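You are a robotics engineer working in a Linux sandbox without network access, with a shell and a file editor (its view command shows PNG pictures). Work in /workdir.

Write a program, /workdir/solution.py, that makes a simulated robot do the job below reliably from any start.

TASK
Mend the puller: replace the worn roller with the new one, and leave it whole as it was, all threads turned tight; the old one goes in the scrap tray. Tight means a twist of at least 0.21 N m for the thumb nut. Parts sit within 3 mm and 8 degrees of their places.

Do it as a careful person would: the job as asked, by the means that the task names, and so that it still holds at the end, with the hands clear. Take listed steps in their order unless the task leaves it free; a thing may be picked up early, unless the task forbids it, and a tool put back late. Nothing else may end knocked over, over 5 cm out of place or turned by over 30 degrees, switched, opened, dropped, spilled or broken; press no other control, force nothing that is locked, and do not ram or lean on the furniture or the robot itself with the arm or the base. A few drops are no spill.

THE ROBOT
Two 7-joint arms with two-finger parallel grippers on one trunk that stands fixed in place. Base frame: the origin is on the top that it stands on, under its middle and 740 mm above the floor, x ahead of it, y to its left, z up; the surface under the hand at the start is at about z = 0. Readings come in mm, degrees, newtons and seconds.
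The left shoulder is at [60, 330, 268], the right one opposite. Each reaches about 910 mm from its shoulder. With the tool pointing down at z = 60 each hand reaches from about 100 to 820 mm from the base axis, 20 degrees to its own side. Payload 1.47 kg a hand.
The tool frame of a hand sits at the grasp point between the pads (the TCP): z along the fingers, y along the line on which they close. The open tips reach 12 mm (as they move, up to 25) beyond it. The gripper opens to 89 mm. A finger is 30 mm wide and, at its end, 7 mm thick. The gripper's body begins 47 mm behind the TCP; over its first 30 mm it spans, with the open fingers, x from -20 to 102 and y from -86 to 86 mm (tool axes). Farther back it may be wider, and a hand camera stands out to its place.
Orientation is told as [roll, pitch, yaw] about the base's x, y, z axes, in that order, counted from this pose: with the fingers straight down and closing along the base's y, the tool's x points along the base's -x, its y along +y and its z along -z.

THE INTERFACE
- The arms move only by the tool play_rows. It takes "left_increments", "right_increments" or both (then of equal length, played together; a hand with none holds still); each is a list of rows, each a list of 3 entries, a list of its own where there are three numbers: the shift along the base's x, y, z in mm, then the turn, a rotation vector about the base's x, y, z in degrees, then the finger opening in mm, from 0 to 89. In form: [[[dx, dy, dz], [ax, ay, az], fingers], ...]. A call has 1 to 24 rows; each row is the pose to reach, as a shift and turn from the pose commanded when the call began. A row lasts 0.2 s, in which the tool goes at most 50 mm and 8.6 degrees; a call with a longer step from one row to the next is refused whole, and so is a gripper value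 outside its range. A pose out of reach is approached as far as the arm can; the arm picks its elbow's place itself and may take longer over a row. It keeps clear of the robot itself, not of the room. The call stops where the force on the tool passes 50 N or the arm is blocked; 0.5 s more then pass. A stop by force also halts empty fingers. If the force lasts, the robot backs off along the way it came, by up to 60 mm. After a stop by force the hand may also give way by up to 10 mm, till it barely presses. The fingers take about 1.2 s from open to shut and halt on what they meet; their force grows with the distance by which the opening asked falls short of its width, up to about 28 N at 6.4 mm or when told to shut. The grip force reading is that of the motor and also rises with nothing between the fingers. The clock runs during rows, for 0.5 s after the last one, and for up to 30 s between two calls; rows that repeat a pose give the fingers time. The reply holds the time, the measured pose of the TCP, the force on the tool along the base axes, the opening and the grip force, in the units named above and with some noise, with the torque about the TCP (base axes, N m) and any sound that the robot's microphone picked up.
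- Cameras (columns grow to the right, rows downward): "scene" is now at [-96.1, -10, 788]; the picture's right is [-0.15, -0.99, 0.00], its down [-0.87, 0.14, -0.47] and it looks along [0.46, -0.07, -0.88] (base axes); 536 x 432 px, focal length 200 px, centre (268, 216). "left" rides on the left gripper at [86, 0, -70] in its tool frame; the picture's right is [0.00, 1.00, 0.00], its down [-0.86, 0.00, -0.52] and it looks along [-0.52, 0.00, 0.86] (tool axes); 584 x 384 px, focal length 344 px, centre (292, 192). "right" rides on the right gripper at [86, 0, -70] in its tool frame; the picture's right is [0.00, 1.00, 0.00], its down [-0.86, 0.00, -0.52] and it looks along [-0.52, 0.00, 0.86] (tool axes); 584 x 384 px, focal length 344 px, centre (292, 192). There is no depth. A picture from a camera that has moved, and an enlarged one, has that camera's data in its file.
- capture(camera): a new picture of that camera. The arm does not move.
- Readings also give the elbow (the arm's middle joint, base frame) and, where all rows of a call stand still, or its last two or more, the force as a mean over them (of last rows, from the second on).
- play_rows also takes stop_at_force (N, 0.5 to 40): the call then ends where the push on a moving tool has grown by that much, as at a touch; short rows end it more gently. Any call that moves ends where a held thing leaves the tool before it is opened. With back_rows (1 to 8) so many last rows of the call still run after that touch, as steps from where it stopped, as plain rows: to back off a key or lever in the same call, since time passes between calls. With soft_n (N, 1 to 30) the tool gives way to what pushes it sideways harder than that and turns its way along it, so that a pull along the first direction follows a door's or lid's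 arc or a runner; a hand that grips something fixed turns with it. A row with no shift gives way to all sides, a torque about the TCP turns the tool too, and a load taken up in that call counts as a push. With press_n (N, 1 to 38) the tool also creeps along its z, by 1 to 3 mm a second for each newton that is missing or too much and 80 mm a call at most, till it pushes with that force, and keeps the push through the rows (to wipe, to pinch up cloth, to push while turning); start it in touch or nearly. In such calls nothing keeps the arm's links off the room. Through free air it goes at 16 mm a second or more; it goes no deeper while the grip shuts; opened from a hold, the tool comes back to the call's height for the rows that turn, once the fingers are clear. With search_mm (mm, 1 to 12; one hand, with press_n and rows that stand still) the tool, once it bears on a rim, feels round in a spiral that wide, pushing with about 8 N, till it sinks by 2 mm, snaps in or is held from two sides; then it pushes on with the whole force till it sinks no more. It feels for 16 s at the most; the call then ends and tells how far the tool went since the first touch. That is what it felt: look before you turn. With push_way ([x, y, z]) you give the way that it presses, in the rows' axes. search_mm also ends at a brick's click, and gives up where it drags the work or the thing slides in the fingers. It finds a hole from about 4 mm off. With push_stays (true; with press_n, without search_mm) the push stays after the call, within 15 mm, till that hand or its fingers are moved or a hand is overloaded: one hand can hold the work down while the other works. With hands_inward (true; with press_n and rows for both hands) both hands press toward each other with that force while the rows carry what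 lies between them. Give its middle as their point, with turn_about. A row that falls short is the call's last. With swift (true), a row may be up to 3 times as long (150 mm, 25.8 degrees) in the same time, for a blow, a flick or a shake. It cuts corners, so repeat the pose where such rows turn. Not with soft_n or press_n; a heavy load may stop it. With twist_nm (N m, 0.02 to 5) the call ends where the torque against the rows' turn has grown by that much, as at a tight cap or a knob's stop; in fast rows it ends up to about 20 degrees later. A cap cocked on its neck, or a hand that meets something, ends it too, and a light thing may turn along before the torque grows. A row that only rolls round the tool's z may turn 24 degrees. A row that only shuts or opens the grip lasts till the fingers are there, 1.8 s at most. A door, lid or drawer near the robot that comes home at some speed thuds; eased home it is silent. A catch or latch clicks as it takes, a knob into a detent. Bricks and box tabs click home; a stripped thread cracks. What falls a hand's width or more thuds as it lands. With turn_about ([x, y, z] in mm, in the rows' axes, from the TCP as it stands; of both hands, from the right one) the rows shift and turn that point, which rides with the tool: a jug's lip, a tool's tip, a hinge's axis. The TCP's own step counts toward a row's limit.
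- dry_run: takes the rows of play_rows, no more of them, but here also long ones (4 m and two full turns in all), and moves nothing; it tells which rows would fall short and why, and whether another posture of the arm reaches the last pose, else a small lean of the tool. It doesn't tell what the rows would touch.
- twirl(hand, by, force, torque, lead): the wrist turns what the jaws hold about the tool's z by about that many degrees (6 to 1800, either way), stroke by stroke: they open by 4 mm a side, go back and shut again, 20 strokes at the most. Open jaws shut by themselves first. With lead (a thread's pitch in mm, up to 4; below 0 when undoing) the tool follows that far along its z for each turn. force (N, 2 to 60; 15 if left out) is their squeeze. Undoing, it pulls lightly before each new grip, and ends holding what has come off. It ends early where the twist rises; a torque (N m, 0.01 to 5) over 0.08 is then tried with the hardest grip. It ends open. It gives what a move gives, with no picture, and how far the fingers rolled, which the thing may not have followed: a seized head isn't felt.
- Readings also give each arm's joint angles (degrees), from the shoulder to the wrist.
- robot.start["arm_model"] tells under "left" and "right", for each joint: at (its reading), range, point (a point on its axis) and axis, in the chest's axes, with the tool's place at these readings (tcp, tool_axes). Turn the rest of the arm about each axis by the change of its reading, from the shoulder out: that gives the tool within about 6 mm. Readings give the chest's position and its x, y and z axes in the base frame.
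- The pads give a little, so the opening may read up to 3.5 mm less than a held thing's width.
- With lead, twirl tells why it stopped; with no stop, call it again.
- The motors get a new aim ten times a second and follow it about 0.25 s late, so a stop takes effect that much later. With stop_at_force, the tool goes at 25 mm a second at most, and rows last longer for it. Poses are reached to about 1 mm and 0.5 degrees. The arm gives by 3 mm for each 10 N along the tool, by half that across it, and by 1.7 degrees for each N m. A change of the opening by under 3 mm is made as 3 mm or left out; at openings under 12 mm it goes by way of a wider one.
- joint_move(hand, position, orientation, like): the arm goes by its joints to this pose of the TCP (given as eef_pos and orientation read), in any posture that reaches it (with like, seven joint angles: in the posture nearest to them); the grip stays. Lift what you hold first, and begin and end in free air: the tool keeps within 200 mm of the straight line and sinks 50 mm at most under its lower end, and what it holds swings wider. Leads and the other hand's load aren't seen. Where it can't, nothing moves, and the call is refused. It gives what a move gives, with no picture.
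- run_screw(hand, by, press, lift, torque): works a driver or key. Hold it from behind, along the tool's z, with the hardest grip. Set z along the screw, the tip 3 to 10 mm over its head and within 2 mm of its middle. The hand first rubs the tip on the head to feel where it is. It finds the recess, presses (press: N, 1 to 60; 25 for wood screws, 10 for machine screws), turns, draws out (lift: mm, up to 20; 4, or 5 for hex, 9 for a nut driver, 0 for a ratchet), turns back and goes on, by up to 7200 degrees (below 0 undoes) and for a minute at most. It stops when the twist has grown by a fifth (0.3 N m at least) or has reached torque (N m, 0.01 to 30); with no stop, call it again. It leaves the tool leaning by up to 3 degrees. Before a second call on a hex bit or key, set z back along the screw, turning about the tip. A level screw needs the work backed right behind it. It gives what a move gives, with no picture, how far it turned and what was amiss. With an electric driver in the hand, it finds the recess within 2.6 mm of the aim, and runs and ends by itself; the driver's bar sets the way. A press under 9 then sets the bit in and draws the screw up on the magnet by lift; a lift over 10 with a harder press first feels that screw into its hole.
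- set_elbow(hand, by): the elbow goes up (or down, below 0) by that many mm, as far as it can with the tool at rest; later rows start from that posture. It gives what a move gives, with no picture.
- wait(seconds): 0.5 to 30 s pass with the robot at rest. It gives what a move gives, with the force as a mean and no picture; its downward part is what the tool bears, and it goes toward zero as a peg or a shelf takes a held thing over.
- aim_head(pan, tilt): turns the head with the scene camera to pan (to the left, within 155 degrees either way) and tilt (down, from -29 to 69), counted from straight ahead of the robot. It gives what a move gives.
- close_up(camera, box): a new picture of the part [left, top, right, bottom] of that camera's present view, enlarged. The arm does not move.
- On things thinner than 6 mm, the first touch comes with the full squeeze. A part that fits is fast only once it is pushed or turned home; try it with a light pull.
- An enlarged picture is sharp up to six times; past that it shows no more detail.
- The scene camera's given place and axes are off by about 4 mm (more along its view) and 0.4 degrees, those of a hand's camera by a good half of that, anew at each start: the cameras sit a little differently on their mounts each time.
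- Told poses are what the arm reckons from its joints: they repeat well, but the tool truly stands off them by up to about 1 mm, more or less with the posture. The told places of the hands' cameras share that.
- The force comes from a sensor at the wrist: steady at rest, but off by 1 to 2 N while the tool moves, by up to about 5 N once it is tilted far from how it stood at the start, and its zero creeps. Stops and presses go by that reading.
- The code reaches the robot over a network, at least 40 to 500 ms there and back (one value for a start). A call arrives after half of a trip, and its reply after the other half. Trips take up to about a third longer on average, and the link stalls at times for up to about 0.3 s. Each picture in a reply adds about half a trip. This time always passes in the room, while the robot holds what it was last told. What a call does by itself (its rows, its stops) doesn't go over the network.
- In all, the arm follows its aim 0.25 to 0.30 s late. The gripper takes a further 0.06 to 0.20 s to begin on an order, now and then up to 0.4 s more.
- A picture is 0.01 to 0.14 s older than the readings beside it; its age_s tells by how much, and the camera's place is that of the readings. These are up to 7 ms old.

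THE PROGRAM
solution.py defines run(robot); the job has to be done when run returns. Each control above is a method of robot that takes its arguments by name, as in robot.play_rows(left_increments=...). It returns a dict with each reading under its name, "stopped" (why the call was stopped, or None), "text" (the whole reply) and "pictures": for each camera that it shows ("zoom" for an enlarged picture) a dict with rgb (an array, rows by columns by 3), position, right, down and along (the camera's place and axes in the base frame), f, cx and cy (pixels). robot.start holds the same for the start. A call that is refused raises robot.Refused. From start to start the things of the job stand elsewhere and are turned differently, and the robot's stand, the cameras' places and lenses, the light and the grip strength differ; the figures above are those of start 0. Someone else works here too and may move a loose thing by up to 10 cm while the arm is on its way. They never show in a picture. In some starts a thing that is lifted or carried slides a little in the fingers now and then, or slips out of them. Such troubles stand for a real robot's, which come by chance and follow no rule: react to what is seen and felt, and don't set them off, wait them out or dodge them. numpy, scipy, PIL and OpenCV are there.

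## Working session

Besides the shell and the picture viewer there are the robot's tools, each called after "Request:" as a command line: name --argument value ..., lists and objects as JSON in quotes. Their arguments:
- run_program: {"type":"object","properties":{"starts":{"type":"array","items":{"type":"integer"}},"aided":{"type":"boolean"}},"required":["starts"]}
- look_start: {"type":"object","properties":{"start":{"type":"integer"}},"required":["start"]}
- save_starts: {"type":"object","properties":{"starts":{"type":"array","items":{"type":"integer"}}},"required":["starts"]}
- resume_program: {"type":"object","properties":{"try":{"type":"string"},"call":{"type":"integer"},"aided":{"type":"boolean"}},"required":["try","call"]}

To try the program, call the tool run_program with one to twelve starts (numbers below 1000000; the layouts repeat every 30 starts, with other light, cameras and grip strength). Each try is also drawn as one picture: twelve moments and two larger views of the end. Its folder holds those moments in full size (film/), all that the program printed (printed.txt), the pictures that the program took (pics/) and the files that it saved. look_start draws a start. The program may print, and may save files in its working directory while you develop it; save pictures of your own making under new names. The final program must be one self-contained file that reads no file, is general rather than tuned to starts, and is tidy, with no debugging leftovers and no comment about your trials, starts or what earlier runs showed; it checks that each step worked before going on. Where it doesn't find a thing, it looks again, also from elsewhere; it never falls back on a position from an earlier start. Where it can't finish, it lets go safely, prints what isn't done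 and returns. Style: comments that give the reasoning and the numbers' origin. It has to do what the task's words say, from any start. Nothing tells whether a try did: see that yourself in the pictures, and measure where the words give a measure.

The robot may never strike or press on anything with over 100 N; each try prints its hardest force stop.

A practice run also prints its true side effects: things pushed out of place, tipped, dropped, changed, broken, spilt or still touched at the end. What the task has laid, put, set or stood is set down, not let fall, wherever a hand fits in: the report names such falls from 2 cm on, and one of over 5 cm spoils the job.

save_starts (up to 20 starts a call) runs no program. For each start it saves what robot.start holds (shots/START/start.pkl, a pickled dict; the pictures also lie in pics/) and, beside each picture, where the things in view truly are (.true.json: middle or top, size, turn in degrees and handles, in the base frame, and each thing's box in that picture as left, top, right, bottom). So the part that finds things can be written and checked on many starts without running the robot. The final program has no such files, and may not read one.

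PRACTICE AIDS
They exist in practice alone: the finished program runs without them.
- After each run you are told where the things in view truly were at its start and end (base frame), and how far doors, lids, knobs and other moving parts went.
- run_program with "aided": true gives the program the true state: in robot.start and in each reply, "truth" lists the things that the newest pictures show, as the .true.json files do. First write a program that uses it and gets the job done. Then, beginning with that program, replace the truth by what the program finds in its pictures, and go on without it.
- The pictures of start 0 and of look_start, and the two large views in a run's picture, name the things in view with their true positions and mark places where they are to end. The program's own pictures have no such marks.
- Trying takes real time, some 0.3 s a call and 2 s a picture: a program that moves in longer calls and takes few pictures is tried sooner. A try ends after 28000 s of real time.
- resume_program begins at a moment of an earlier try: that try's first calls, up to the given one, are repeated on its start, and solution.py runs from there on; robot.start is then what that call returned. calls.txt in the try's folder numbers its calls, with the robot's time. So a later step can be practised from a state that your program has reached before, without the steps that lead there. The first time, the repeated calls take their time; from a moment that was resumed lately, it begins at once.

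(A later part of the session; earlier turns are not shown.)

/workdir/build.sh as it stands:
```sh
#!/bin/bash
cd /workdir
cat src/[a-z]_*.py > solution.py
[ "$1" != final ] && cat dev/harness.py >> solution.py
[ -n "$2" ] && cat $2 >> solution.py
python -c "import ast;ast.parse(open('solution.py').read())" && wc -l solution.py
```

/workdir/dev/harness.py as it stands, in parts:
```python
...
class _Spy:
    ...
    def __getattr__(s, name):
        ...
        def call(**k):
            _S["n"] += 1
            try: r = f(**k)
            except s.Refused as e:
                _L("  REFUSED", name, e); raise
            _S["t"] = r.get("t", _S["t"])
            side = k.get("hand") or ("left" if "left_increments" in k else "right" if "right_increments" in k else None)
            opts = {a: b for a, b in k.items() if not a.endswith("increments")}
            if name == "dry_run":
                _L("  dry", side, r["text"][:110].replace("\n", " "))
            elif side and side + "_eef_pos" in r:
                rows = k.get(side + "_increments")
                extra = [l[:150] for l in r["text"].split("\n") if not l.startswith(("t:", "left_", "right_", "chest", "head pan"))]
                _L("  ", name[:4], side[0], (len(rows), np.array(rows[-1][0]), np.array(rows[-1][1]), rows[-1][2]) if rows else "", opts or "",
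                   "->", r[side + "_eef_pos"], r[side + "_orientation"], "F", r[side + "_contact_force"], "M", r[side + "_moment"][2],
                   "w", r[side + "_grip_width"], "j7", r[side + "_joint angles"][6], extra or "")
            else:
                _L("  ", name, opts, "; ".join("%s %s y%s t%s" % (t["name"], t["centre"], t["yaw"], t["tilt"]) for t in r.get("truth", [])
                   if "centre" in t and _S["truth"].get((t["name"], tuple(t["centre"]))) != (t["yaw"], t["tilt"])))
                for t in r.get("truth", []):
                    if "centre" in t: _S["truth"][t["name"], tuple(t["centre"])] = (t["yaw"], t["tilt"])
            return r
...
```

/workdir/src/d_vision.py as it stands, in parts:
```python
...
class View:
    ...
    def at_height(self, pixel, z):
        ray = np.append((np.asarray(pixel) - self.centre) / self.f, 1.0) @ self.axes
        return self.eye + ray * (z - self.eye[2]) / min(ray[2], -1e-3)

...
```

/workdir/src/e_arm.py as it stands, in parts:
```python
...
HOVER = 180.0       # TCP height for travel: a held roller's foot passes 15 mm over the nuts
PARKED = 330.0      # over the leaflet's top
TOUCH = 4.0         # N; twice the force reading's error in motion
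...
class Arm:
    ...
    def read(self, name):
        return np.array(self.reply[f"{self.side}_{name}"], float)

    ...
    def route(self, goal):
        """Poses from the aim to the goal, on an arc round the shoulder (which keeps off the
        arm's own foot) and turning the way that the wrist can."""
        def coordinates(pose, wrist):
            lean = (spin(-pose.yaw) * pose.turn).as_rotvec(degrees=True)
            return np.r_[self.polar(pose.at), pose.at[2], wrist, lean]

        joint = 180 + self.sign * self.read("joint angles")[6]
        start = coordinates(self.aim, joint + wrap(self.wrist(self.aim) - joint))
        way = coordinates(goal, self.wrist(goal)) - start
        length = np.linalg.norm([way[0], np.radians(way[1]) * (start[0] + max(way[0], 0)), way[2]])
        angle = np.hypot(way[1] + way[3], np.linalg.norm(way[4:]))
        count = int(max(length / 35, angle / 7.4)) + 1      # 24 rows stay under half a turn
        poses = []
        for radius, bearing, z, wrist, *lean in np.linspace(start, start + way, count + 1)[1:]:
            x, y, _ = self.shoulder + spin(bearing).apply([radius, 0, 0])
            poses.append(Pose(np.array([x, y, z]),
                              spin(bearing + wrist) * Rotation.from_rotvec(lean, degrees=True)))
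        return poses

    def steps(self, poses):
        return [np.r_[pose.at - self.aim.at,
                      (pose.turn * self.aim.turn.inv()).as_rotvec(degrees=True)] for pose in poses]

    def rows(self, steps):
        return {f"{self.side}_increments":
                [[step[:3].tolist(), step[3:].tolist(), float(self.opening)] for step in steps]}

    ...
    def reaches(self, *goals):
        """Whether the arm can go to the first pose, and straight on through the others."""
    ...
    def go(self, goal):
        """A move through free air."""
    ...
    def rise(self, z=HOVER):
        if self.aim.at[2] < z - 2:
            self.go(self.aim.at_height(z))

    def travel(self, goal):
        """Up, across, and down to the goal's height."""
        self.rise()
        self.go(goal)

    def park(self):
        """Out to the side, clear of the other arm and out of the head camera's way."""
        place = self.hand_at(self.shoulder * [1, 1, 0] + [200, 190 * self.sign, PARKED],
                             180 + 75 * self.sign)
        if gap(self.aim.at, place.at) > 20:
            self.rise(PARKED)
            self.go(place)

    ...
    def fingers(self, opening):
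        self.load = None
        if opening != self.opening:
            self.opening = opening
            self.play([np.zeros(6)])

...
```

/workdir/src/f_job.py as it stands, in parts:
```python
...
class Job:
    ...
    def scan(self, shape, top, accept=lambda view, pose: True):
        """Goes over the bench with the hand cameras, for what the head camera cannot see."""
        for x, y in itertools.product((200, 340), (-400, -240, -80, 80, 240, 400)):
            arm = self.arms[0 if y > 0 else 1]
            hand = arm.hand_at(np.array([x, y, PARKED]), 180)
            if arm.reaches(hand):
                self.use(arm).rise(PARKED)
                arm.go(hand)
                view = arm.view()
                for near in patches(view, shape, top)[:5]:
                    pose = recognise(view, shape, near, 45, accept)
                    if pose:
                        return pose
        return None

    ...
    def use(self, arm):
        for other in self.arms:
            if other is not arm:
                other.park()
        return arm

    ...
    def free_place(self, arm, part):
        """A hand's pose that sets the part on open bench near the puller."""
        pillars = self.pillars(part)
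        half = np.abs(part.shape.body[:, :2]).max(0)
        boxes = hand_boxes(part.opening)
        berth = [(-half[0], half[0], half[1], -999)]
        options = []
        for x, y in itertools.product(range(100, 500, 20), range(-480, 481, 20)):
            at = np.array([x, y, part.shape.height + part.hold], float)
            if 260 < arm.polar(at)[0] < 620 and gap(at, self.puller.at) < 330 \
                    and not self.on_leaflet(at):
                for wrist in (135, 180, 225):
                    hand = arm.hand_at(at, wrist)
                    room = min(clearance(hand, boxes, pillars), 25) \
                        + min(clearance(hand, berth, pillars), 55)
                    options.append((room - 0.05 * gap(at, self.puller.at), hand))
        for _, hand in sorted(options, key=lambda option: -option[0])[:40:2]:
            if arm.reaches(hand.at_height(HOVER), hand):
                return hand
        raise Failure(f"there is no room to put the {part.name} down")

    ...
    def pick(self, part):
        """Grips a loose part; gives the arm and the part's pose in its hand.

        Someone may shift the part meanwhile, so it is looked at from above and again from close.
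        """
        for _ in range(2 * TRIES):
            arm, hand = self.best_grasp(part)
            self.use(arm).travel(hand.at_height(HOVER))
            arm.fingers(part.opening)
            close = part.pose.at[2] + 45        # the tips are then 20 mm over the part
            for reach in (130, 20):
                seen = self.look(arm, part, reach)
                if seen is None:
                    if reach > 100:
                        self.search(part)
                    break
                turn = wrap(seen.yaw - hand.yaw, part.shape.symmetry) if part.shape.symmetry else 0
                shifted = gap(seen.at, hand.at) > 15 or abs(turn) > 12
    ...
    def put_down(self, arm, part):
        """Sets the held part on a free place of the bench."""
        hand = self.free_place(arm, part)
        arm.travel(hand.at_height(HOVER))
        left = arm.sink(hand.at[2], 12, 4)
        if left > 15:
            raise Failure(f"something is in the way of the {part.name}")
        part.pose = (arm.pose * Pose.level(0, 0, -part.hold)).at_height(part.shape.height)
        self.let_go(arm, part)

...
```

Request:
run_program --starts '[0,2,3,12,16,25]' --aided true

```text
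start 0: the program ran to its end; ended at 28 s after 19 calls; force stops 0; side effects: none; picture: runs/014_start0/film.png
truly, at the start (base frame, mm): knurled roller middle [330.0, -13.0, 52.0], turned -90.0 degrees; new roller middle [221.0, -89.0, 30.0], turned -5.0 degrees; bearing bridge middle [330.0, 10.0, 89.0], turned -90.0 degrees; thumb nut middle [330.0, 82.0, 102.0], turned -90.0 degrees; thumb nut middle [330.0, -62.0, 102.0], turned -90.0 degrees; worn roller middle [330.0, 33.0, 52.0], turned -90.0 degrees; scrap tray top [360.0, -260.0, 4.0], turned -94.0 degrees; film puller leaflet middle [624.0, 37.0, 133.0], turned -96.0 degrees; scrap tray middle [360.0, -260.0, 20.0], turned -94.0 degrees
truly, at the end (base frame, mm): knurled roller middle [330.0, -13.0, 52.0], turned -90.0 degrees; new roller middle [221.0, -89.0, 30.0], turned -5.0 degrees; bearing bridge middle [330.0, 10.0, 89.0], turned -90.0 degrees; thumb nut middle [330.0, 82.0, 102.0], turned -90.0 degrees; thumb nut middle [330.0, -62.0, 102.0], turned -90.0 degrees; worn roller middle [330.0, 33.0, 52.0], turned -90.0 degrees; scrap tray top [360.0, -260.0, 4.0], turned -94.0 degrees; film puller leaflet middle [624.0, 37.0, 133.0], turned -96.0 degrees; scrap tray middle [360.0, -260.0, 20.0], turned -94.0 degrees
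Stopped: Failure('the puller cannot be measured'). Not done: find the parts; take the first nut off; take the second nut off; take the bridge off; put the worn roller in the tray; fit the new roller; fit the bridge; screw the first nut tight; screw the second nut tight
t=28 calls=19

start 2: the program ran to its end; ended at 29 s after 19 calls; force stops 0; side effects: none; picture: runs/014_start2/film.png
truly, at the start (base frame, mm): knurled roller middle [330.0, 87.0, 52.0], turned -90.0 degrees; new roller middle [129.0, 198.0, 30.0], turned 114.0 degrees; bearing bridge middle [330.0, 110.0, 89.0], turned -90.0 degrees; thumb nut middle [330.0, 182.0, 102.0], turned -90.0 degrees; thumb nut middle [330.0, 38.0, 102.0], turned -90.0 degrees; worn roller middle [330.0, 133.0, 52.0], turned -90.0 degrees; scrap tray top [360.0, -160.0, 4.0], turned -94.0 degrees; film puller leaflet middle [574.0, -11.0, 133.0], turned -87.0 degrees; scrap tray middle [360.0, -160.0, 20.0], turned -94.0 degrees
truly, at the end (base frame, mm): knurled roller middle [330.0, 87.0, 52.0], turned -90.0 degrees; new roller middle [129.0, 198.0, 30.0], turned 114.0 degrees; bearing bridge middle [330.0, 110.0, 89.0], turned -90.0 degrees; thumb nut middle [330.0, 182.0, 102.0], turned -90.0 degrees; thumb nut middle [330.0, 38.0, 102.0], turned -90.0 degrees; worn roller middle [330.0, 133.0, 52.0], turned -90.0 degrees; scrap tray top [360.0, -160.0, 4.0], turned -94.0 degrees; film puller leaflet middle [574.0, -11.0, 133.0], turned -87.0 degrees; scrap tray middle [360.0, -160.0, 20.0], turned -94.0 degrees
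Stopped: Failure('the puller cannot be measured'). Not done: find the parts; take the first nut off; take the second nut off; take the bridge off; put the worn roller in the tray; fit the new roller; fit the bridge; screw the first nut tight; screw the second nut tight
t=28 calls=19

start 3: the program ran to its end; ended at 21 s after 18 calls; force stops 0; side effects: none; picture: runs/014_start3/film.png
truly, at the start (base frame, mm): knurled roller middle [180.0, 87.0, 52.0], turned -90.0 degrees; new roller middle [75.0, 83.0, 30.0], turned -113.0 degrees; bearing bridge middle [180.0, 110.0, 89.0], turned -90.0 degrees; thumb nut middle [180.0, 182.0, 102.0], turned -90.0 degrees; thumb nut middle [180.0, 38.0, 102.0], turned -90.0 degrees; worn roller middle [180.0, 133.0, 52.0], turned -90.0 degrees; scrap tray top [210.0, -160.0, 4.0], turned -94.0 degrees; film puller leaflet middle [482.0, -9.0, 133.0], turned -84.0 degrees; scrap tray middle [210.0, -160.0, 20.0], turned -94.0 degrees
truly, at the end (base frame, mm): knurled roller middle [180.0, 87.0, 52.0], turned -90.0 degrees; new roller middle [75.0, 83.0, 30.0], turned -113.0 degrees; bearing bridge middle [180.0, 110.0, 89.0], turned -90.0 degrees; thumb nut middle [180.0, 182.0, 102.0], turned -90.0 degrees; thumb nut middle [180.0, 38.0, 102.0], turned -90.0 degrees; worn roller middle [180.0, 133.0, 52.0], turned -90.0 degrees; scrap tray top [210.0, -160.0, 4.0], turned -94.0 degrees; scrap tray middle [210.0, -160.0, 20.0], turned -94.0 degrees; film puller leaflet middle [482.0, -9.0, 133.0], turned -84.0 degrees
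Stopped: Failure('the puller cannot be measured'). Not done: find the parts; take the first nut off; take the second nut off; take the bridge off; put the worn roller in the tray; fit the new roller; fit the bridge; screw the first nut tight; screw the second nut tight
t=20 calls=18

start 12: the program ran to its end; ended at 31 s after 20 calls; force stops 0; side effects: none; picture: runs/014_start12/film.png
truly, at the start (base frame, mm): knurled roller middle [330.0, -63.0, 52.0], turned -90.0 degrees; new roller middle [435.0, -41.0, 30.0], turned -122.0 degrees; bearing bridge middle [330.0, -40.0, 89.0], turned -90.0 degrees; thumb nut middle [330.0, 32.0, 102.0], turned -90.0 degrees; thumb nut middle [330.0, -112.0, 102.0], turned -90.0 degrees; worn roller middle [330.0, -17.0, 52.0], turned -90.0 degrees; scrap tray top [360.0, -310.0, 4.0], turned -94.0 degrees; scrap tray middle [360.0, -310.0, 20.0], turned -94.0 degrees; film puller leaflet middle [650.0, 32.0, 133.0], turned -90.0 degrees
truly, at the end (base frame, mm): knurled roller middle [330.0, -63.0, 52.0], turned -90.0 degrees; new roller middle [435.0, -41.0, 30.0], turned -122.0 degrees; bearing bridge middle [330.0, -40.0, 89.0], turned -90.0 degrees; thumb nut middle [330.0, 32.0, 102.0], turned -90.0 degrees; thumb nut middle [330.0, -112.0, 102.0], turned -90.0 degrees; worn roller middle [330.0, -17.0, 52.0], turned -90.0 degrees; scrap tray top [360.0, -310.0, 4.0], turned -94.0 degrees; scrap tray middle [360.0, -310.0, 20.0], turned -94.0 degrees; film puller leaflet middle [650.0, 32.0, 133.0], turned -90.0 degrees
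Stopped: Failure('the puller cannot be measured'). Not done: find the parts; take the first nut off; take the second nut off; take the bridge off; put the worn roller in the tray; fit the new roller; fit the bridge; screw the first nut tight; screw the second nut tight
t=30 calls=20

start 16: the program ran to its end; ended at 29 s after 21 calls; force stops 0; side effects: none; picture: runs/014_start16/film.png
truly, at the start (base frame, mm): knurled roller middle [280.0, 87.0, 52.0], turned -90.0 degrees; new roller middle [154.0, 236.0, 30.0], turned -115.0 degrees; bearing bridge middle [280.0, 110.0, 89.0], turned -90.0 degrees; thumb nut middle [280.0, 182.0, 102.0], turned -90.0 degrees; thumb nut middle [280.0, 38.0, 102.0], turned -90.0 degrees; worn roller middle [280.0, 133.0, 52.0], turned -90.0 degrees; scrap tray top [310.0, -160.0, 4.0], turned -94.0 degrees; film puller leaflet middle [533.0, 168.0, 133.0], turned -109.0 degrees; scrap tray middle [310.0, -160.0, 20.0], turned -94.0 degrees
truly, at the end (base frame, mm): knurled roller middle [280.0, 87.0, 52.0], turned -90.0 degrees; new roller middle [154.0, 236.0, 30.0], turned -115.0 degrees; bearing bridge middle [280.0, 110.0, 89.0], turned -90.0 degrees; thumb nut middle [280.0, 182.0, 102.0], turned -90.0 degrees; thumb nut middle [280.0, 38.0, 102.0], turned -90.0 degrees; worn roller middle [280.0, 133.0, 52.0], turned -90.0 degrees; scrap tray top [310.0, -160.0, 4.0], turned -94.0 degrees; film puller leaflet middle [533.0, 168.0, 133.0], turned -109.0 degrees; scrap tray middle [310.0, -160.0, 20.0], turned -94.0 degrees
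Stopped: Failure('the puller cannot be measured'). Not done: find the parts; take the first nut off; take the second nut off; take the bridge off; put the worn roller in the tray; fit the new roller; fit the bridge; screw the first nut tight; screw the second nut tight
t=29 calls=21

start 25: the program ran to its end; ended at 31 s after 20 calls; force stops 0; side effects: none; picture: runs/014_start25/film.png
truly, at the start (base frame, mm): knurled roller middle [330.0, -13.0, 52.0], turned -90.0 degrees; new roller middle [213.0, 221.0, 30.0], turned 155.0 degrees; bearing bridge middle [330.0, 10.0, 89.0], turned -90.0 degrees; thumb nut middle [330.0, 82.0, 102.0], turned -90.0 degrees; thumb nut middle [330.0, -62.0, 102.0], turned -90.0 degrees; worn roller middle [330.0, 33.0, 52.0], turned -90.0 degrees; scrap tray top [360.0, -260.0, 4.0], turned -94.0 degrees; film puller leaflet middle [493.0, 113.0, 133.0], turned -85.0 degrees; scrap tray middle [360.0, -260.0, 20.0], turned -94.0 degrees
truly, at the end (base frame, mm): knurled roller middle [330.0, -13.0, 52.0], turned -90.0 degrees; new roller middle [213.0, 221.0, 30.0], turned 155.0 degrees; bearing bridge middle [330.0, 10.0, 89.0], turned -90.0 degrees; thumb nut middle [330.0, 82.0, 102.0], turned -90.0 degrees; thumb nut middle [330.0, -62.0, 102.0], turned -90.0 degrees; worn roller middle [330.0, 33.0, 52.0], turned -90.0 degrees; scrap tray top [360.0, -260.0, 4.0], turned -94.0 degrees; film puller leaflet middle [493.0, 113.0, 133.0], turned -85.0 degrees; scrap tray middle [360.0, -260.0, 20.0], turned -94.0 degrees
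Stopped: Failure('the puller cannot be measured'). Not done: find the parts; take the first nut off; take the second nut off; take the bridge off; put the worn roller in the tray; fit the new roller; fit the bridge; screw the first nut tight; screw the second nut tight
t=30 calls=20
```

```bash
cd /workdir; cut -c1-330 runs/014_start0/log.txt
```

```text
   0    0.0 >> survey ()
   0    0.0 >> overview ()
   1    5.4    play l (24, array([  1.65, 301.48,  -4.04]), array([  0.  ,   0.  , 174.75]), 89.0)  -> [383.8, 387.8, 332.8] [0.2, 0.0, 174.9] F [-0.1, 0.2, 0.0] M 0.0 w 88.8 j7 -13.3 ["left joints allow a turn about the tool's z of: [240.0, -270.0]"]
   2    9.5    play l (17, array([-123.95,  132.32,   -2.86]), array([  0.  ,   0.  , 123.78]), 89.0)  -> [259.4, 520.1, 329.8] [0.1, -0.2, -61.3] F [0.1, -0.1, 0.0] M 0.0 w 88.8 j7 75.6 ["left joints allow a turn about the tool's z of: [340.0, -190.0]"]
   2    9.5    land [-0.4  0.1 -0.2]
   3   14.9    play r (24, array([  -1.97, -238.24,  -27.1 ]), array([   0.  ,   -0.09, -174.81]), 89.0)  -> [354.7, -399.2, 349.5] [-0.3, 0.1, -174.8] F [-0.1, 0.3, 0.3] M 0.0 w 88.8 j7 -7.9 ["right joints allow a turn about the tool's z of: [280.0, -240.0]"]
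   4   18.9    play r (17, array([ -95.23, -120.76,  -19.2 ]), array([  -0.03,    0.04, -123.82]), 89.0)  -> [260.1, -519.8, 330.3] [0.0, -0.2, 61.6] F [-0.1, 0.0, 0.3] M 0.0 w 88.8 j7 82.6 ["right joints allow a turn about the tool's z of: [190.0, -340.0]"]
   4   18.9    land [0.3 0.2 0.3]
   5   20.1    aim_head {'pan': 0, 'tilt': 62} knurled roller [330.0, -13.0, 52.0] y-90.0 t0; new roller [221.0, -89.0, 30.0] y-5.0 t0; bearing bridge [330.0, 10.0, 89.0] y-90.0 t0; thumb nut [330.0, 82.0, 102.0] y-90.0 t0; thumb nut [330.0, -62.0, 102.0] y-90.0 t0; worn roller [330.0, 33.0, 52.0] y-90.0 t0; scrap tray [360.0, -
   6   20.1    capture {'camera': 'scene'} 
   7   20.1    close_up {'camera': 'scene', 'box': [138, 119, 397, 328]} 
   7   20.1 << overview () = (view view)
   7   20.1 << find_leaflet (view) = <534.00 48.00 0.00 y-95.7 t0.0>
   7   20.1 >> spot ( (view view) PULLER 94.00)
   8   20.1    close_up {'camera': 'scene', 'box': [220, 170, 309, 242]} 
   8   20.1    fit PULLER <328.78 11.13 94.00 y90.1 t0.0> q1.00 
   8   20.1 << spot ( (view view) PULLER 94.00) = <328.78 11.13 94.00 y90.1 t0.0>
   8   20.1 >> search ( scrap tray (view view))
   8   20.1 >> spot ( (view view) TRAY 40.00 fn)
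   9   20.1    close_up {'camera': 'scene', 'box': [286, 170, 375, 242]} 
   9   20.1    fit TRAY <356.20 -259.64 40.00 y86.2 t0.0> q1.00 
   9   20.1 << spot ( (view view) TRAY 40.00 fn) = <356.20 -259.64 40.00 y86.2 t0.0>
   9   20.1 >> search ( new roller (view view))
   9   20.1 >> spot ( (view view) ROLLER 60.00 fn)
  10   20.1    close_up {'camera': 'scene', 'box': [246, 197, 335, 269]} 
  10   20.1    fit ROLLER <219.83 -88.24 60.00 y53.3 t0.0> q1.00 
  10   20.1 << spot ( (view view) ROLLER 60.00 fn) = <219.83 -88.24 60.00 y53.3 t0.0>
  10   20.1 >> calibrate ( left <328.78 11.13 94.00 y90.1 t0.0>)
  11   20.1   dry left left hand would fall short: row 9, 10, 11, 12, 13, 14 (row 9: joint 2, 7 at its end (1 is at the shoulder); sh
  12   20.1   dry left left hand would fall short: row 14, 15 (row 14: the arm would meet the robot's body; short by 14.0 mm and 104.
  13   20.1   dry left every row is in reach
  14   26.1    play l (20, array([  69.1, -508.9,    0. ]), array([   0.08,   -0.01, -118.45]), 89.0)  -> [327.6, 10.7, 330.3] [-0.1, 0.2, -179.8] F [-0.1, 0.1, 0.3] M 0.0 w 88.8 j7 41.5 ["left joints allow a turn about the tool's z of: [220.0, -170.0]"]
  14   26.1    land [-1.18 -0.43  0.36]
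  15   27.8    play l (5, array([   0.35,    0.13, -140.05]), array([-0.03,  0.06, -0.02]), 89.0)  -> [329.0, 11.3, 190.1] [-0.1, 0.1, -179.7] F [0.0, 0.0, 0.0] M 0.01 w 88.8 j7 43.9 ["left joints allow a turn about the tool's z of: [220.0, -170.0]"]
  15   27.8    land [0.22 0.17 0.1 ]
  16   27.8    capture {'camera': 'left'} film puller leaflet [624.0, 37.0, 133.0] y-96.0 t0
  16   27.8    fit PULLER <329.34 7.41 94.00 y89.9 t0.0> q1.00 
  16   27.8 >> calibrate ( right <328.78 11.13 94.00 y90.1 t0.0>)
  17   27.8   dry right right hand would fall short: row 10, 11 (row 10: the arm would meet the other arm; short by 14.0 mm and 2.0 de
  18   27.8   dry right right hand would fall short: row 14, 15 (row 14: the arm would meet the other arm; short by 28.0 mm and 193.0 
  19   27.8   dry right right hand would fall short: row 9, 10, 11, 12, 13, 14 (row 9: the arm would meet the other arm; short by 10.0
  19   27.8 !! survey Failure('the puller cannot be measured')
```

```bash
cd /workdir; sed -n 1,60p runs/014_start0/calls.txt | cut -c1-700 | sed -n 10,16p; grep -h "dry" runs/014_start*/log.txt | cut -c1-150; grep -h -A1 "fall short" runs/013_start2/printed.txt | cut -c1-500 | head -5
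```

```text
10 21.2 s close_up
11 21.4 s dry_run
12 21.4 s dry_run
13 21.5 s dry_run
14 26.1 s play_rows
15 27.8 s play_rows
16 27.8 s capture
  11   20.1   dry left left hand would fall short: row 9, 10, 11, 12, 13, 14 (row 9: joint 2, 7 at its end (1 is at the shoulder); sh
  12   20.1   dry left left hand would fall short: row 14, 15 (row 14: the arm would meet the robot's body; short by 14.0 mm and 104.
  13   20.1   dry left every row is in reach
  17   27.8   dry right right hand would fall short: row 10, 11 (row 10: the arm would meet the other arm; short by 14.0 mm and 2.0 de
  18   27.8   dry right right hand would fall short: row 14, 15 (row 14: the arm would meet the other arm; short by 28.0 mm and 193.0 
  19   27.8   dry right right hand would fall short: row 9, 10, 11, 12, 13, 14 (row 9: the arm would meet the other arm; short by 10.0
  12   20.9   dry left left hand would fall short: row 9, 10, 11, 12, 13, 14 (row 9: joint 2, 7 at its end (1 is at the shoulder); sh
  13   20.9   dry left left hand would fall short: row 14, 15 (row 14: the arm would meet the robot's body; short by 17.0 mm and 110.
  14   20.9   dry left every row is in reach
  18   30.0   dry right right hand would fall short: row 9, 10 (row 9: the arm would meet the other arm; short by 15.0 mm and 3.0 degr
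  19   30.0   dry right right hand would fall short: row 14, 15 (row 14: the arm would meet the other arm; short by 43.0 mm and 343.0 
  20   30.0   dry right right hand would fall short: row 9, 10, 11, 12, 13, 14 (row 9: the arm would meet the other arm; short by 8.0 
  13   21.7   dry left left hand would fall short: row 9, 10, 11, 12, 13, 14 (row 9: joint 2, 7 at its end (1 is at the shoulder); sh
  14   21.7   dry left left hand would fall short: row 14, 15 (row 14: the arm would meet the robot's body; short by 9.0 mm and 90.0 
  15   21.7   dry left every row is in reach
  19   28.7   dry right right hand would fall short: row 13, 14 (row 13: the arm would meet the other arm; short by 12.0 mm and 2.0 de
  20   28.7   dry right right hand would fall short: row 14, 15 (row 14: the arm would meet the other arm; short by 25.0 mm and 137.0 
  21   28.7   dry right right hand would fall short: row 9, 10, 11, 12, 13, 14 (row 9: joint 2, 7 at its end (1 is at the shoulder); s
  11   20.3   dry left left hand would fall short: row 9, 10, 11, 12, 13, 14 (row 9: joint 2, 7 at its end (1 is at the shoulder); sh
  12   20.3   dry left left hand would fall short: row 13, 14, 15 (row 13: the arm would meet the robot's body; short by 10.0 mm and 
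  13   20.3   dry left every row is in reach
  17   28.0   dry right right hand would fall short: row 13, 14 (row 13: the arm would meet the other arm; short by 12.0 mm and 2.0 de
  18   28.0   dry right right hand would fall short: row 14, 15 (row 14: the arm would meet the other arm; short by 24.0 mm and 133.0 
  19   28.0   dry right right hand would fall short: row 9, 10, 11, 12, 13, 14 (row 9: joint 7 at its end (1 is at the shoulder); shor
  12   21.4   dry left left hand would fall short: row 9, 10, 11, 12, 13, 14 (row 9: joint 2, 7 at its end (1 is at the shoulder); sh
  13   21.4   dry left left hand would fall short: row 14, 15 (row 14: the arm would meet the robot's body; short by 14.0 mm and 104.
  14   21.4   dry left every row is in reach
  18   30.2   dry right right hand would fall short: row 10, 11 (row 10: the arm would meet the other arm; short by 12.0 mm and 2.0 de
  19   30.2   dry right right hand would fall short: row 14, 15 (row 14: the arm would meet the other arm; short by 27.0 mm and 185.0 
  20   30.2   dry right right hand would fall short: row 9, 10, 11, 12, 13, 14 (row 9: the arm would meet the other arm; short by 10.0
  10   13.0   dry left left hand would fall short: row 9, 10, 11, 12, 13, 14 (row 9: the arm would meet the robot's body; short by 9.
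  11   13.0   dry left left hand would fall short: row 13, 14, 15 (row 13: the arm would meet the robot's body; short by 11.0 mm and 
  12   13.0   dry left every row is in reach
  16   20.1   dry right right hand would fall short: row 13, 14 (row 13: the arm would meet the other arm; short by 14.0 mm and 2.0 de
  17   20.1   dry right right hand would fall short: row 14, 15 (row 14: the arm would meet the other arm; short by 27.0 mm and 148.0 
  18   20.1   dry right right hand would fall short: row 9, 10, 11, 12, 13, 14 (row 9: the arm would meet the other arm; short by 15.0
30 left hand would fall short: row 2 (row 2: joint 2, 4 at its end (1 is at the shoulder); short by 35.0 mm and 0.0 degrees; another posture of the arm reaches the last pose)
90 left hand would fall short: row 2 (row 2: joint 2, 4 at its end (1 is at the shoulder); short by 34.0 mm and 0.0 degrees; another posture of the arm reaches the last pose)
150 left hand would fall short: row 2 (row 2: joint 2, 4 at its end (1 is at the shoulder); short by 32.0 mm and 0.0 degrees; another posture of the arm reaches the last pose)
210 left hand would fall short: row 2 (row 2: joint 2, 4 at its end (1 is at the shoulder); short by 33.0 mm and 0.0 degrees; another posture of the arm reaches the last pose)
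270 left hand would fall short: row 1, 2 (row 1: the arm would meet the robot's body; short by 0.0 mm and 7.0 degrees; no clear posture reaches the last pose from here; it does with the tool turned by [0.0, 15.0, 0.0] degrees about the base axes)
```

```bash
cd /workdir; python - <<'E'
p='src/e_arm.py'; s=open(p).read()
s=s.replace('''        return [np.r_[pose.at - self.aim.at,
                      (pose.turn * self.aim.turn.inv()).as_rotvec(degrees=True)] for pose in poses]
''','''        """The poses as shifts and rotation vectors from the aim, running on past half a turn."""
        steps, last = [], np.zeros(3)
        for pose in poses:
            turn = (pose.turn * self.aim.turn.inv()).as_rotvec(degrees=True)
            if np.linalg.norm(turn - last) > 180:
                turn *= 1 - 360 / np.linalg.norm(turn)
            steps.append(np.r_[pose.at - self.aim.at, turn])
            last = turn
        return steps
''')
s=s.replace('''[200, 190 * self.sign, PARKED],
                             180 + 75 * self.sign)''','''[200, 190 * self.sign, PARKED], 180)''')
s=s.replace("      # 24 rows stay under half a turn","")
s=s.replace("angle / 7.4","angle / 8")
open(p,'w').write(s)
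p='src/f_job.py'; s=open(p).read()
s=s.replace('''            if arm.reaches(hand):
                self.use(arm).rise(PARKED)''','''            if self.use(arm).reaches(hand):
                arm.rise(PARKED)''')
s=s.replace('''            if arm.reaches(hand):
                self.use(arm).rise()
                arm.go(hand.at_height(max(arm.aim.at[2], hand.at[2])))
                arm.go(hand)
''','''            if self.use(arm).reaches(hand):
                arm.travel(hand)
''')
s=s.replace('''            if arm.reaches(hand.at_height(HOVER), hand):
                return arm, hand''','''            if self.use(arm).reaches(hand.at_height(HOVER), hand):
                return arm, hand''')
s=s.replace("self.use(arm).travel(hand.at_height(HOVER))\n            arm.fingers(part.opening)\n            close","arm.travel(hand.at_height(HOVER))\n            arm.fingers(part.opening)\n            close")
open(p,'w').write(s)
p='dev/harness.py'; s=open(p).read()
s=s.replace('''r["text"][:110]''','''r["text"][:220]''').replace('''"chest", "head pan"))''','''"chest", "head pan", "left joints", "right joints"))''')
s=s.replace('''(len(rows), np.array(rows[-1][0]), np.array(rows[-1][1]), rows[-1][2])''','''"%d %s %s %g" % (len(rows), np.round(rows[-1][0], 1).tolist(), np.round(rows[-1][1], 1).tolist(), rows[-1][2])''')
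open(p,'w').write(s)
E
./build.sh dev
```

```text
1120 solution.py
```

Request:
run_program --starts '[0,2,3,12]' --aided true

```text
start 0: the program ran to its end; ended at 666 s after 384 calls; force stops 0; side effects: none; picture: runs/015_start0/film.png
truly, at the start (base frame, mm): knurled roller middle [330.0, -13.0, 52.0], turned -90.0 degrees; new roller middle [221.0, -89.0, 30.0], turned -5.0 degrees; bearing bridge middle [330.0, 10.0, 89.0], turned -90.0 degrees; thumb nut middle [330.0, 82.0, 102.0], turned -90.0 degrees; thumb nut middle [330.0, -62.0, 102.0], turned -90.0 degrees; worn roller middle [330.0, 33.0, 52.0], turned -90.0 degrees; scrap tray top [360.0, -260.0, 4.0], turned -94.0 degrees; film puller leaflet middle [624.0, 37.0, 133.0], turned -96.0 degrees; scrap tray middle [360.0, -260.0, 20.0], turned -94.0 degrees
truly, at the end (base frame, mm): knurled roller middle [330.0, -13.0, 52.0], turned -90.0 degrees; new roller middle [330.0, 33.0, 52.0], turned -30.0 degrees; bearing bridge middle [330.0, 11.0, 89.0], turned -90.0 degrees; thumb nut middle [181.0, 1.0, 8.0], turned 99.0 degrees; thumb nut middle [201.0, 121.0, 8.0], turned -131.0 degrees; worn roller middle [357.0, -260.0, 34.0], turned -94.0 degrees; scrap tray top [360.0, -260.0, 4.0], turned -94.0 degrees; scrap tray middle [360.0, -260.0, 20.0], turned -94.0 degrees; film puller leaflet middle [624.0, 37.0, 133.0], turned -96.0 degrees
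Stopped: Failure('the thumb nut keeps sliding in the fingers'). Not done: screw the first nut tight; screw the second nut tight
t=666 calls=384

start 2: the program ran to its end; ended at 340 s after 170 calls; force stops 0; side effects: none; picture: runs/015_start2/film.png
truly, at the start (base frame, mm): knurled roller middle [330.0, 87.0, 52.0], turned -90.0 degrees; new roller middle [129.0, 198.0, 30.0], turned 114.0 degrees; bearing bridge middle [330.0, 110.0, 89.0], turned -90.0 degrees; thumb nut middle [330.0, 182.0, 102.0], turned -90.0 degrees; thumb nut middle [330.0, 38.0, 102.0], turned -90.0 degrees; worn roller middle [330.0, 133.0, 52.0], turned -90.0 degrees; scrap tray top [360.0, -160.0, 4.0], turned -94.0 degrees; film puller leaflet middle [574.0, -11.0, 133.0], turned -87.0 degrees; scrap tray middle [360.0, -160.0, 20.0], turned -94.0 degrees
truly, at the end (base frame, mm): knurled roller middle [330.0, 87.0, 52.0], turned -90.0 degrees; new roller middle [129.0, 198.0, 30.0], turned 114.0 degrees; bearing bridge middle [240.0, 260.0, 5.0], turned -107.0 degrees; thumb nut middle [180.0, 61.0, 8.0], turned -84.0 degrees; thumb nut middle [200.0, -40.0, 8.0], turned -92.0 degrees; worn roller middle [355.0, -160.0, 34.0], turned -95.0 degrees; scrap tray top [360.0, -160.0, 4.0], turned -94.0 degrees
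Stopped: Failure('no hand can get at the new roller'). Not done: fit the new roller; fit the bridge; screw the first nut tight; screw the second nut tight
t=339 calls=170

start 3: the program ran to its end; ended at 146 s after 85 calls; force stops 0; side effects: puller nut is still touched; picture: runs/015_start3/film.png
truly, at the start (base frame, mm): knurled roller middle [180.0, 87.0, 52.0], turned -90.0 degrees; new roller middle [75.0, 83.0, 30.0], turned -113.0 degrees; bearing bridge middle [180.0, 110.0, 89.0], turned -90.0 degrees; thumb nut middle [180.0, 182.0, 102.0], turned -90.0 degrees; thumb nut middle [180.0, 38.0, 102.0], turned -90.0 degrees; worn roller middle [180.0, 133.0, 52.0], turned -90.0 degrees; scrap tray top [210.0, -160.0, 4.0], turned -94.0 degrees; film puller leaflet middle [482.0, -9.0, 133.0], turned -84.0 degrees; scrap tray middle [210.0, -160.0, 20.0], turned -94.0 degrees
truly, at the end (base frame, mm): knurled roller middle [180.0, 87.0, 52.0], turned -90.0 degrees; new roller middle [75.0, 83.0, 30.0], turned -113.0 degrees; bearing bridge middle [180.0, 110.0, 89.0], turned -90.0 degrees; thumb nut middle [195.0, 187.0, 161.0], turned 24.0 degrees; thumb nut middle [180.0, 38.0, 102.0], turned -90.0 degrees; worn roller middle [180.0, 133.0, 52.0], turned -90.0 degrees; scrap tray top [210.0, -160.0, 4.0], turned -94.0 degrees; film puller leaflet middle [482.0, -9.0, 133.0], turned -84.0 degrees; scrap tray middle [210.0, -160.0, 20.0], turned -94.0 degrees
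Stopped: Failure('the right arm does not reach [280. 220. 180.]'). Not done: take the first nut off; take the second nut off; take the bridge off; put the worn roller in the tray; fit the new roller; fit the bridge; screw the first nut tight; screw the second nut tight
t=146 calls=85

start 12: the program ran to its end; ended at 294 s after 159 calls; force stops 0; side effects: none; picture: runs/015_start12/film.png
truly, at the start (base frame, mm): knurled roller middle [330.0, -63.0, 52.0], turned -90.0 degrees; new roller middle [435.0, -41.0, 30.0], turned -122.0 degrees; bearing bridge middle [330.0, -40.0, 89.0], turned -90.0 degrees; thumb nut middle [330.0, 32.0, 102.0], turned -90.0 degrees; thumb nut middle [330.0, -112.0, 102.0], turned -90.0 degrees; worn roller middle [330.0, -17.0, 52.0], turned -90.0 degrees; scrap tray top [360.0, -310.0, 4.0], turned -94.0 degrees; scrap tray middle [360.0, -310.0, 20.0], turned -94.0 degrees; film puller leaflet middle [650.0, 32.0, 133.0], turned -90.0 degrees
truly, at the end (base frame, mm): knurled roller middle [330.0, -63.0, 52.0], turned -90.0 degrees; new roller middle [435.0, -41.0, 30.0], turned -122.0 degrees; bearing bridge middle [330.0, -40.0, 89.0], turned -90.0 degrees; thumb nut middle [179.0, -41.0, 8.0], turned 7.0 degrees; thumb nut middle [128.0, 200.0, 14.0], turned 15.0 degrees; worn roller middle [330.0, -17.0, 52.0], turned -90.0 degrees; scrap tray middle [360.0, -310.0, 20.0], turned -94.0 degrees
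Stopped: Dropped(). Not done: take the second nut off; take the bridge off; put the worn roller in the tray; fit the new roller; fit the bridge; screw the first nut tight; screw the second nut tight
t=294 calls=159
```

```bash
cd /workdir; cat > dev/lg.sh <<'E'
#!/bin/bash
# lg.sh RUN FROM TO [width]
awk -v a=$2 -v b=$3 '$1>=a && $1<=b' /workdir/runs/$1/log.txt | sed -e 's/, / /g' -e 's/\.0\([] ]\)/\1/g' -e "s/'stop_at_force': 4/SF/" -e 's/the force on the tool changed[^]]*/TOUCH/' -e 's/  */ /g' | cut -c1-${4:-200}
E
chmod +x dev/lg.sh; dev/lg.sh 015_start0 22 48;  dev/lg.sh 015_start0 68 90
```

```text
 22 36.7 play l 20 [-69 508.7 0.1] [-0 0 43.4] 89 -> [259.2 520.1 330.7] [-0.1 0.1 -136.7] F [0 0.1 0] M 0 w 88.8 j7 19.6 
 22 36.7 land [-0.6 0.1 0.7]
 23 36.7 dry right every row is in reach
 24 41.9 play r 22 [69.1 531 -139.9] [0 -0.1 43.7] 89 -> [328.4 11.5 190.6] [0.1 -0.1 -179.8] F [-0.1 0.2 0.1] M 0 w 88.8 j7 49.7 
 24 41.9 land [-0.39 0.39 0.6 ]
 25 41.9 capture {'camera': 'right'} 
 25 41.9 fit PULLER <328.21 8.12 94.00 y90.2 t0.0> q0.96 
 26 41.9 dry right every row is in reach
 27 45.6 play r 12 [0.1 -0.1 -0.2] [0 0 90] 89 -> [328.9 10.9 190] [-0.2 -0.1 -89.8] F [-0.1 0.2 -0.1] M 0 w 88.8 j7 -40.2 
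 27 45.6 land [ 0.11 -0.21 0. ]
 28 45.6 capture {'camera': 'right'} 
 28 45.6 fit PULLER <330.80 8.93 94.00 y90.1 t0.0> q0.94 
 29 45.6 dry right every row is in reach
 30 49.2 play r 12 [-0 0.1 0] [0.1 -0 90] 89 -> [329 10.9 189.8] [-0.2 0.1 0] F [-0.1 0 0.1] M 0 w 88.8 j7 -129.5 
 30 49.2 land [ 0.21 -0.21 -0.2 ]
 31 49.2 capture {'camera': 'right'} 
 31 49.2 fit PULLER <329.79 11.04 94.00 y90.4 t0.0> q0.98 
 31 49.2 fit PULLER <329.03 9.87 94.00 y90.1 t0.0> q0.98 [-2.42 -0.09 1.4 -0.21 -0.24 -0.18]
 31 49.2 >> unscrew ( thumb nut)
 31 49.2 >> reach_down ( right thumb nut <328.90 81.87 121.50 y121.8 t0.0>)
 32 55.1 play r 24 [0.9 56.4 -8] [-0 -0.1 -190.6] 89 -> [329.6 67.3 181.9] [0 0 169.4] F [0 0.1 -0.1] M 0 w 88.8 j7 68.2 
 33 57 play r 6 [-0.8 14.4 -2] [-0 0 -47.6] 89 -> [329.2 82 180.2] [0 0.1 121.8] F [-0.1 0.2 0] M 0 w 88.8 j7 117.4 
 33 57 land [0.3 0.13 0.2 ]
 34 58.4 play r 1 [0 0 0] [0 0 0] 50 -> [329.2 82 180.1] [0 0.1 121.9] F [-0.1 0 0] M 0 w 49.9 j7 117.3 
 35 59.2 play r 1 [-0.1 -0 -28.6] [0 0 0] 50 -> [329 82.5 151.7] [0 0.1 121.9] F [0.1 0.4 0.1] M -0.01 w 49.9 j7 118.1 
 35 59.2 land [0.1 0.63 0.2 ]
 36 61.8 play r 6 [-0 -0 -30.1] [0 0 0] 50 {SF.0} -> [328.9 82.1 121] [0 0.1 121.9] F [0.2 0 -0.2] M -0.01 w 49.9 j7 119.2 
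 36 61.8 << sink (right 121.50 5) = -0.50
 37 63.1 play r 1 [0 0 0] [0 0 0] 40 -> [328.8 82.1 120.9] [0 0.1 121.9] F [0.1 0 -0.2] M 0 w 40 j7 119.2 
 38 63.9 play r 1 [0 0 0] [0 0 -0] 40 -> [328.8 82.1 120.9] [0 0.1 121.9] F [0.1 -0.1 -0.1] M 0 w 40 j7 119.2 
 39 65.1 play r 1 [0 0 0] [0 0 0] 0 -> [329.3 82.4 121] [-0.1 0.1 121.8] F [1.9 1.7 -0.1] M -0.04 w 29.2 j7 119.2 
 40 67.8 play r 10 [0 0 0.8] [0 0 230] 0 -> [330.2 81.7 121.9] [-0.1 -0.2 -8.2] F [2.6 0.4 0] M -0.04 w 29.2 j7 -103.5 
 41 68.9 play r 1 [0 0 0] [0 0 0] 40 -> [329.2 81.7 121.8] [-0.1 -0.2 -8.1] F [0.3 0.2 0.1] M -0.01 w 40 j7 -103.6 
 42 71.5 play r 10 [0 0 0] [0 0 -230] 40 -> [328.6 81.5 122.5] [0 -0.2 121.6] F [0 0.2 0.2] M 0 w 40 j7 118.4 
 43 72.9 play r 1 [0 0 0] [0 0 0] 0 -> [329.4 82.1 122.7] [-0.1 -0.2 121.6] F [2 2.1 0.1] M -0.03 w 27.6 j7 118.3 
 44 75.5 play r 10 [0 0 0.8] [0 0 230] 0 -> [330.1 81.6 123.7] [-0.2 -0.1 -8.4] F [2.3 1.3 2.8] M -0.04 w 27.6 j7 -104 
 45 76.6 play r 1 [0 0 0] [0 0 0] 40 -> [329.2 81.8 122.7] [-0.2 -0.1 -8.4] F [0.2 0.2 0.1] M -0.01 w 40 j7 -103.9 
 46 79.2 play r 10 [0 0 0] [0 0 -230] 40 -> [329.4 81.5 123.3] [-0.2 -0.1 121.6] F [-0.1 -0.4 -0.3] M -0.01 w 40 j7 118.3 
 47 80.6 play r 1 [0 0 0] [0 0 0] 0 -> [329.5 81.6 122.9] [-0.1 0 121.7] F [0.9 0.6 0] M 0.03 w 28.3 j7 118.2 
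 48 83.2 play r 10 [0 0 0.8] [0 0 230] 0 -> [329.5 81.8 123.8] [-0.3 0 -8] F [3.8 1.7 0.2] M -0.03 w 27.6 j7 -104.8 
 68 122.4 play r 10 [0 0 0.8] [0 0 230] 0 -> [329.5 81.7 128.2] [-0.3 0 -8.1] F [0.6 0.1 0.6] M -0.03 w 27.6 j7 -105.6 
 69 123.6 play r 1 [0 0 0] [0 0 0] 40 -> [329.1 81.7 128] [-0.3 0 -8.1] F [-0.5 0 0.1] M -0.01 w 40 j7 -105.6 
 70 126.3 play r 10 [0 0 0] [0 0 -230] 40 -> [329.3 81.9 128.4] [0 -0.2 121.6] F [0.3 0.1 0] M 0 w 40 j7 117.9 
 71 127.7 play r 1 [0 0 0] [0 0 0] 0 -> [329.6 81.5 127.9] [-0.1 -0.1 121.7] F [1.5 1 0.1] M 0.03 w 28.3 j7 117.9 
 72 130.4 play r 10 [0 0 0.8] [0 0 230] 0 -> [329.4 81.9 128.6] [-0.3 -0.2 -8.2] F [1.2 0.8 0.4] M -0.03 w 27.6 j7 -105.5 
 73 131.7 play r 12 [0 0 12] [0 0 0] 0 {SF.0} -> [329.4 81.9 128.6] [-0.2 -0.2 -8.2] F [0.5 0.6 0.1] M -0.02 w 27.6 j7 -105.5 ["stopped in row 4 (right hand): TOUCH]
 74 132.9 play r 1 [0 0 0] [0 0 0] 40 -> [329.1 81.9 128.4] [-0.3 -0.2 -8.2] F [-0.3 0.3 -0.1] M -0.01 w 40 j7 -105.4 
 75 135.5 play r 10 [0 0 0.1] [0 0 -230] 40 -> [329.5 81.6 128.8] [-0.2 0 121.7] F [-0.1 0 0.2] M -0.01 w 40 j7 118.1 
 76 136.4 play r 1 [-0.5 -0 0] [-0.3 0.1 0] 40 -> [328 81.5 128.6] [0.1 0.5 121.9] F [0.2 0.3 -0.1] M -0.01 w 40 j7 118.4 
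 76 136.4 land [-0.9 -0.37 -0.09]
 77 137.8 play r 1 [0 0 0] [0 0 0] 0 -> [329.5 81.7 128.8] [-0.1 0.4 121.8] F [2.8 1.9 -0.1] M 0.01 w 27.6 j7 118.4 
 78 140.6 play r 10 [0 0 0.8] [0 0 230] 0 -> [329.5 81.6 129.4] [0.1 0.1 -7.7] F [3.8 1.3 0.1] M 0 w 27.6 j7 -106.7 
 79 142.2 play r 12 [0 0 12] [0 0 0] 0 {SF.0} -> [329.1 81.5 131.3] [0 0.1 -7.6] F [1.7 0.2 0.1] M -0.01 w 27.6 j7 -107 ["stopped in row 5 (right hand): TOUCH]
 80 143.4 play r 1 [0 0 0] [0 0 0] 40 -> [328.2 81.3 131.1] [0 0.1 -8.1] F [-0.2 0.1 0] M 0 w 40 j7 -106.4 
 81 146.1 play r 10 [0 0 -2.3] [0 0 -230.6] 40 -> [328.5 81 129.2] [0.3 0.3 121.1] F [0.2 0.3 0.1] M -0.01 w 40 j7 118.8 
 82 146.9 play r 1 [-0.2 0.4 0] [0.1 0.1 0] 40 -> [328.1 82.2 128.8] [0.3 0.3 121.4] F [-0.2 0.2 -0.1] M 0 w 40 j7 118.7 
 82 146.9 land [-0.8 0.33 -0.2 ]
 83 148.3 play r 1 [0 0 0] [0 0 0] 0 -> [328.6 82.4 129.3] [0.2 0.3 121.3] F [1.8 1.1 0.3] M 0 w 28.1 j7 118.7 
 84 150.9 play r 10 [0 0 0.8] [0 0 230] 0 -> [330.3 81.6 130] [0 0 -8.3] F [4.5 -0.7 -0.2] M -0.01 w 28.1 j7 -106 
 85 152.7 play r 12 [0 0 12] [0 0 0] 0 {SF.0} -> [329.8 81.5 132.8] [0.2 0 -8.2] F [3.1 0.6 -0.3] M -0.01 w 28.1 j7 -106.4 ["stopped in row 6 (right hand): TOUCH]
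 86 153.9 play r 1 [0 0 0] [0 0 0] 40 -> [328.7 82.7 132.6] [0.2 0 -8.6] F [0 0 0] M -0.01 w 40 j7 -105.8 
 87 156.7 play r 10 [0 0 -3.8] [0 0 -230.1] 40 -> [328.6 82.2 129.6] [0.1 0.1 121] F [-0.1 -0.1 0.3] M -0.01 w 40 j7 118.8 
 88 157.5 play r 1 [-0.9 0.4 0] [0.1 -0.2 0.1] 40 -> [327.7 82.3 129.4] [0.1 0.1 121.2] F [0 0.3 0.3] M -0.01 w 40 j7 118.8 
 88 157.5 land [-1.2 0.43 0.4 ]
 89 158.9 play r 1 [0 0 0] [0 0 0] 0 -> [328.7 82.5 129.9] [-0.1 0.1 121.1] F [2.4 0 1.8] M 0 w 27.6 j7 118.8 
 90 161.5 play r 10 [0 0 0.8] [0 0 230] 0 -> [329.9 81.5 129.9] [0.1 -0.4 -8.5] F [6.9 0.3 -0.2] M -0.01 w 27.6 j7 -105.5 
```

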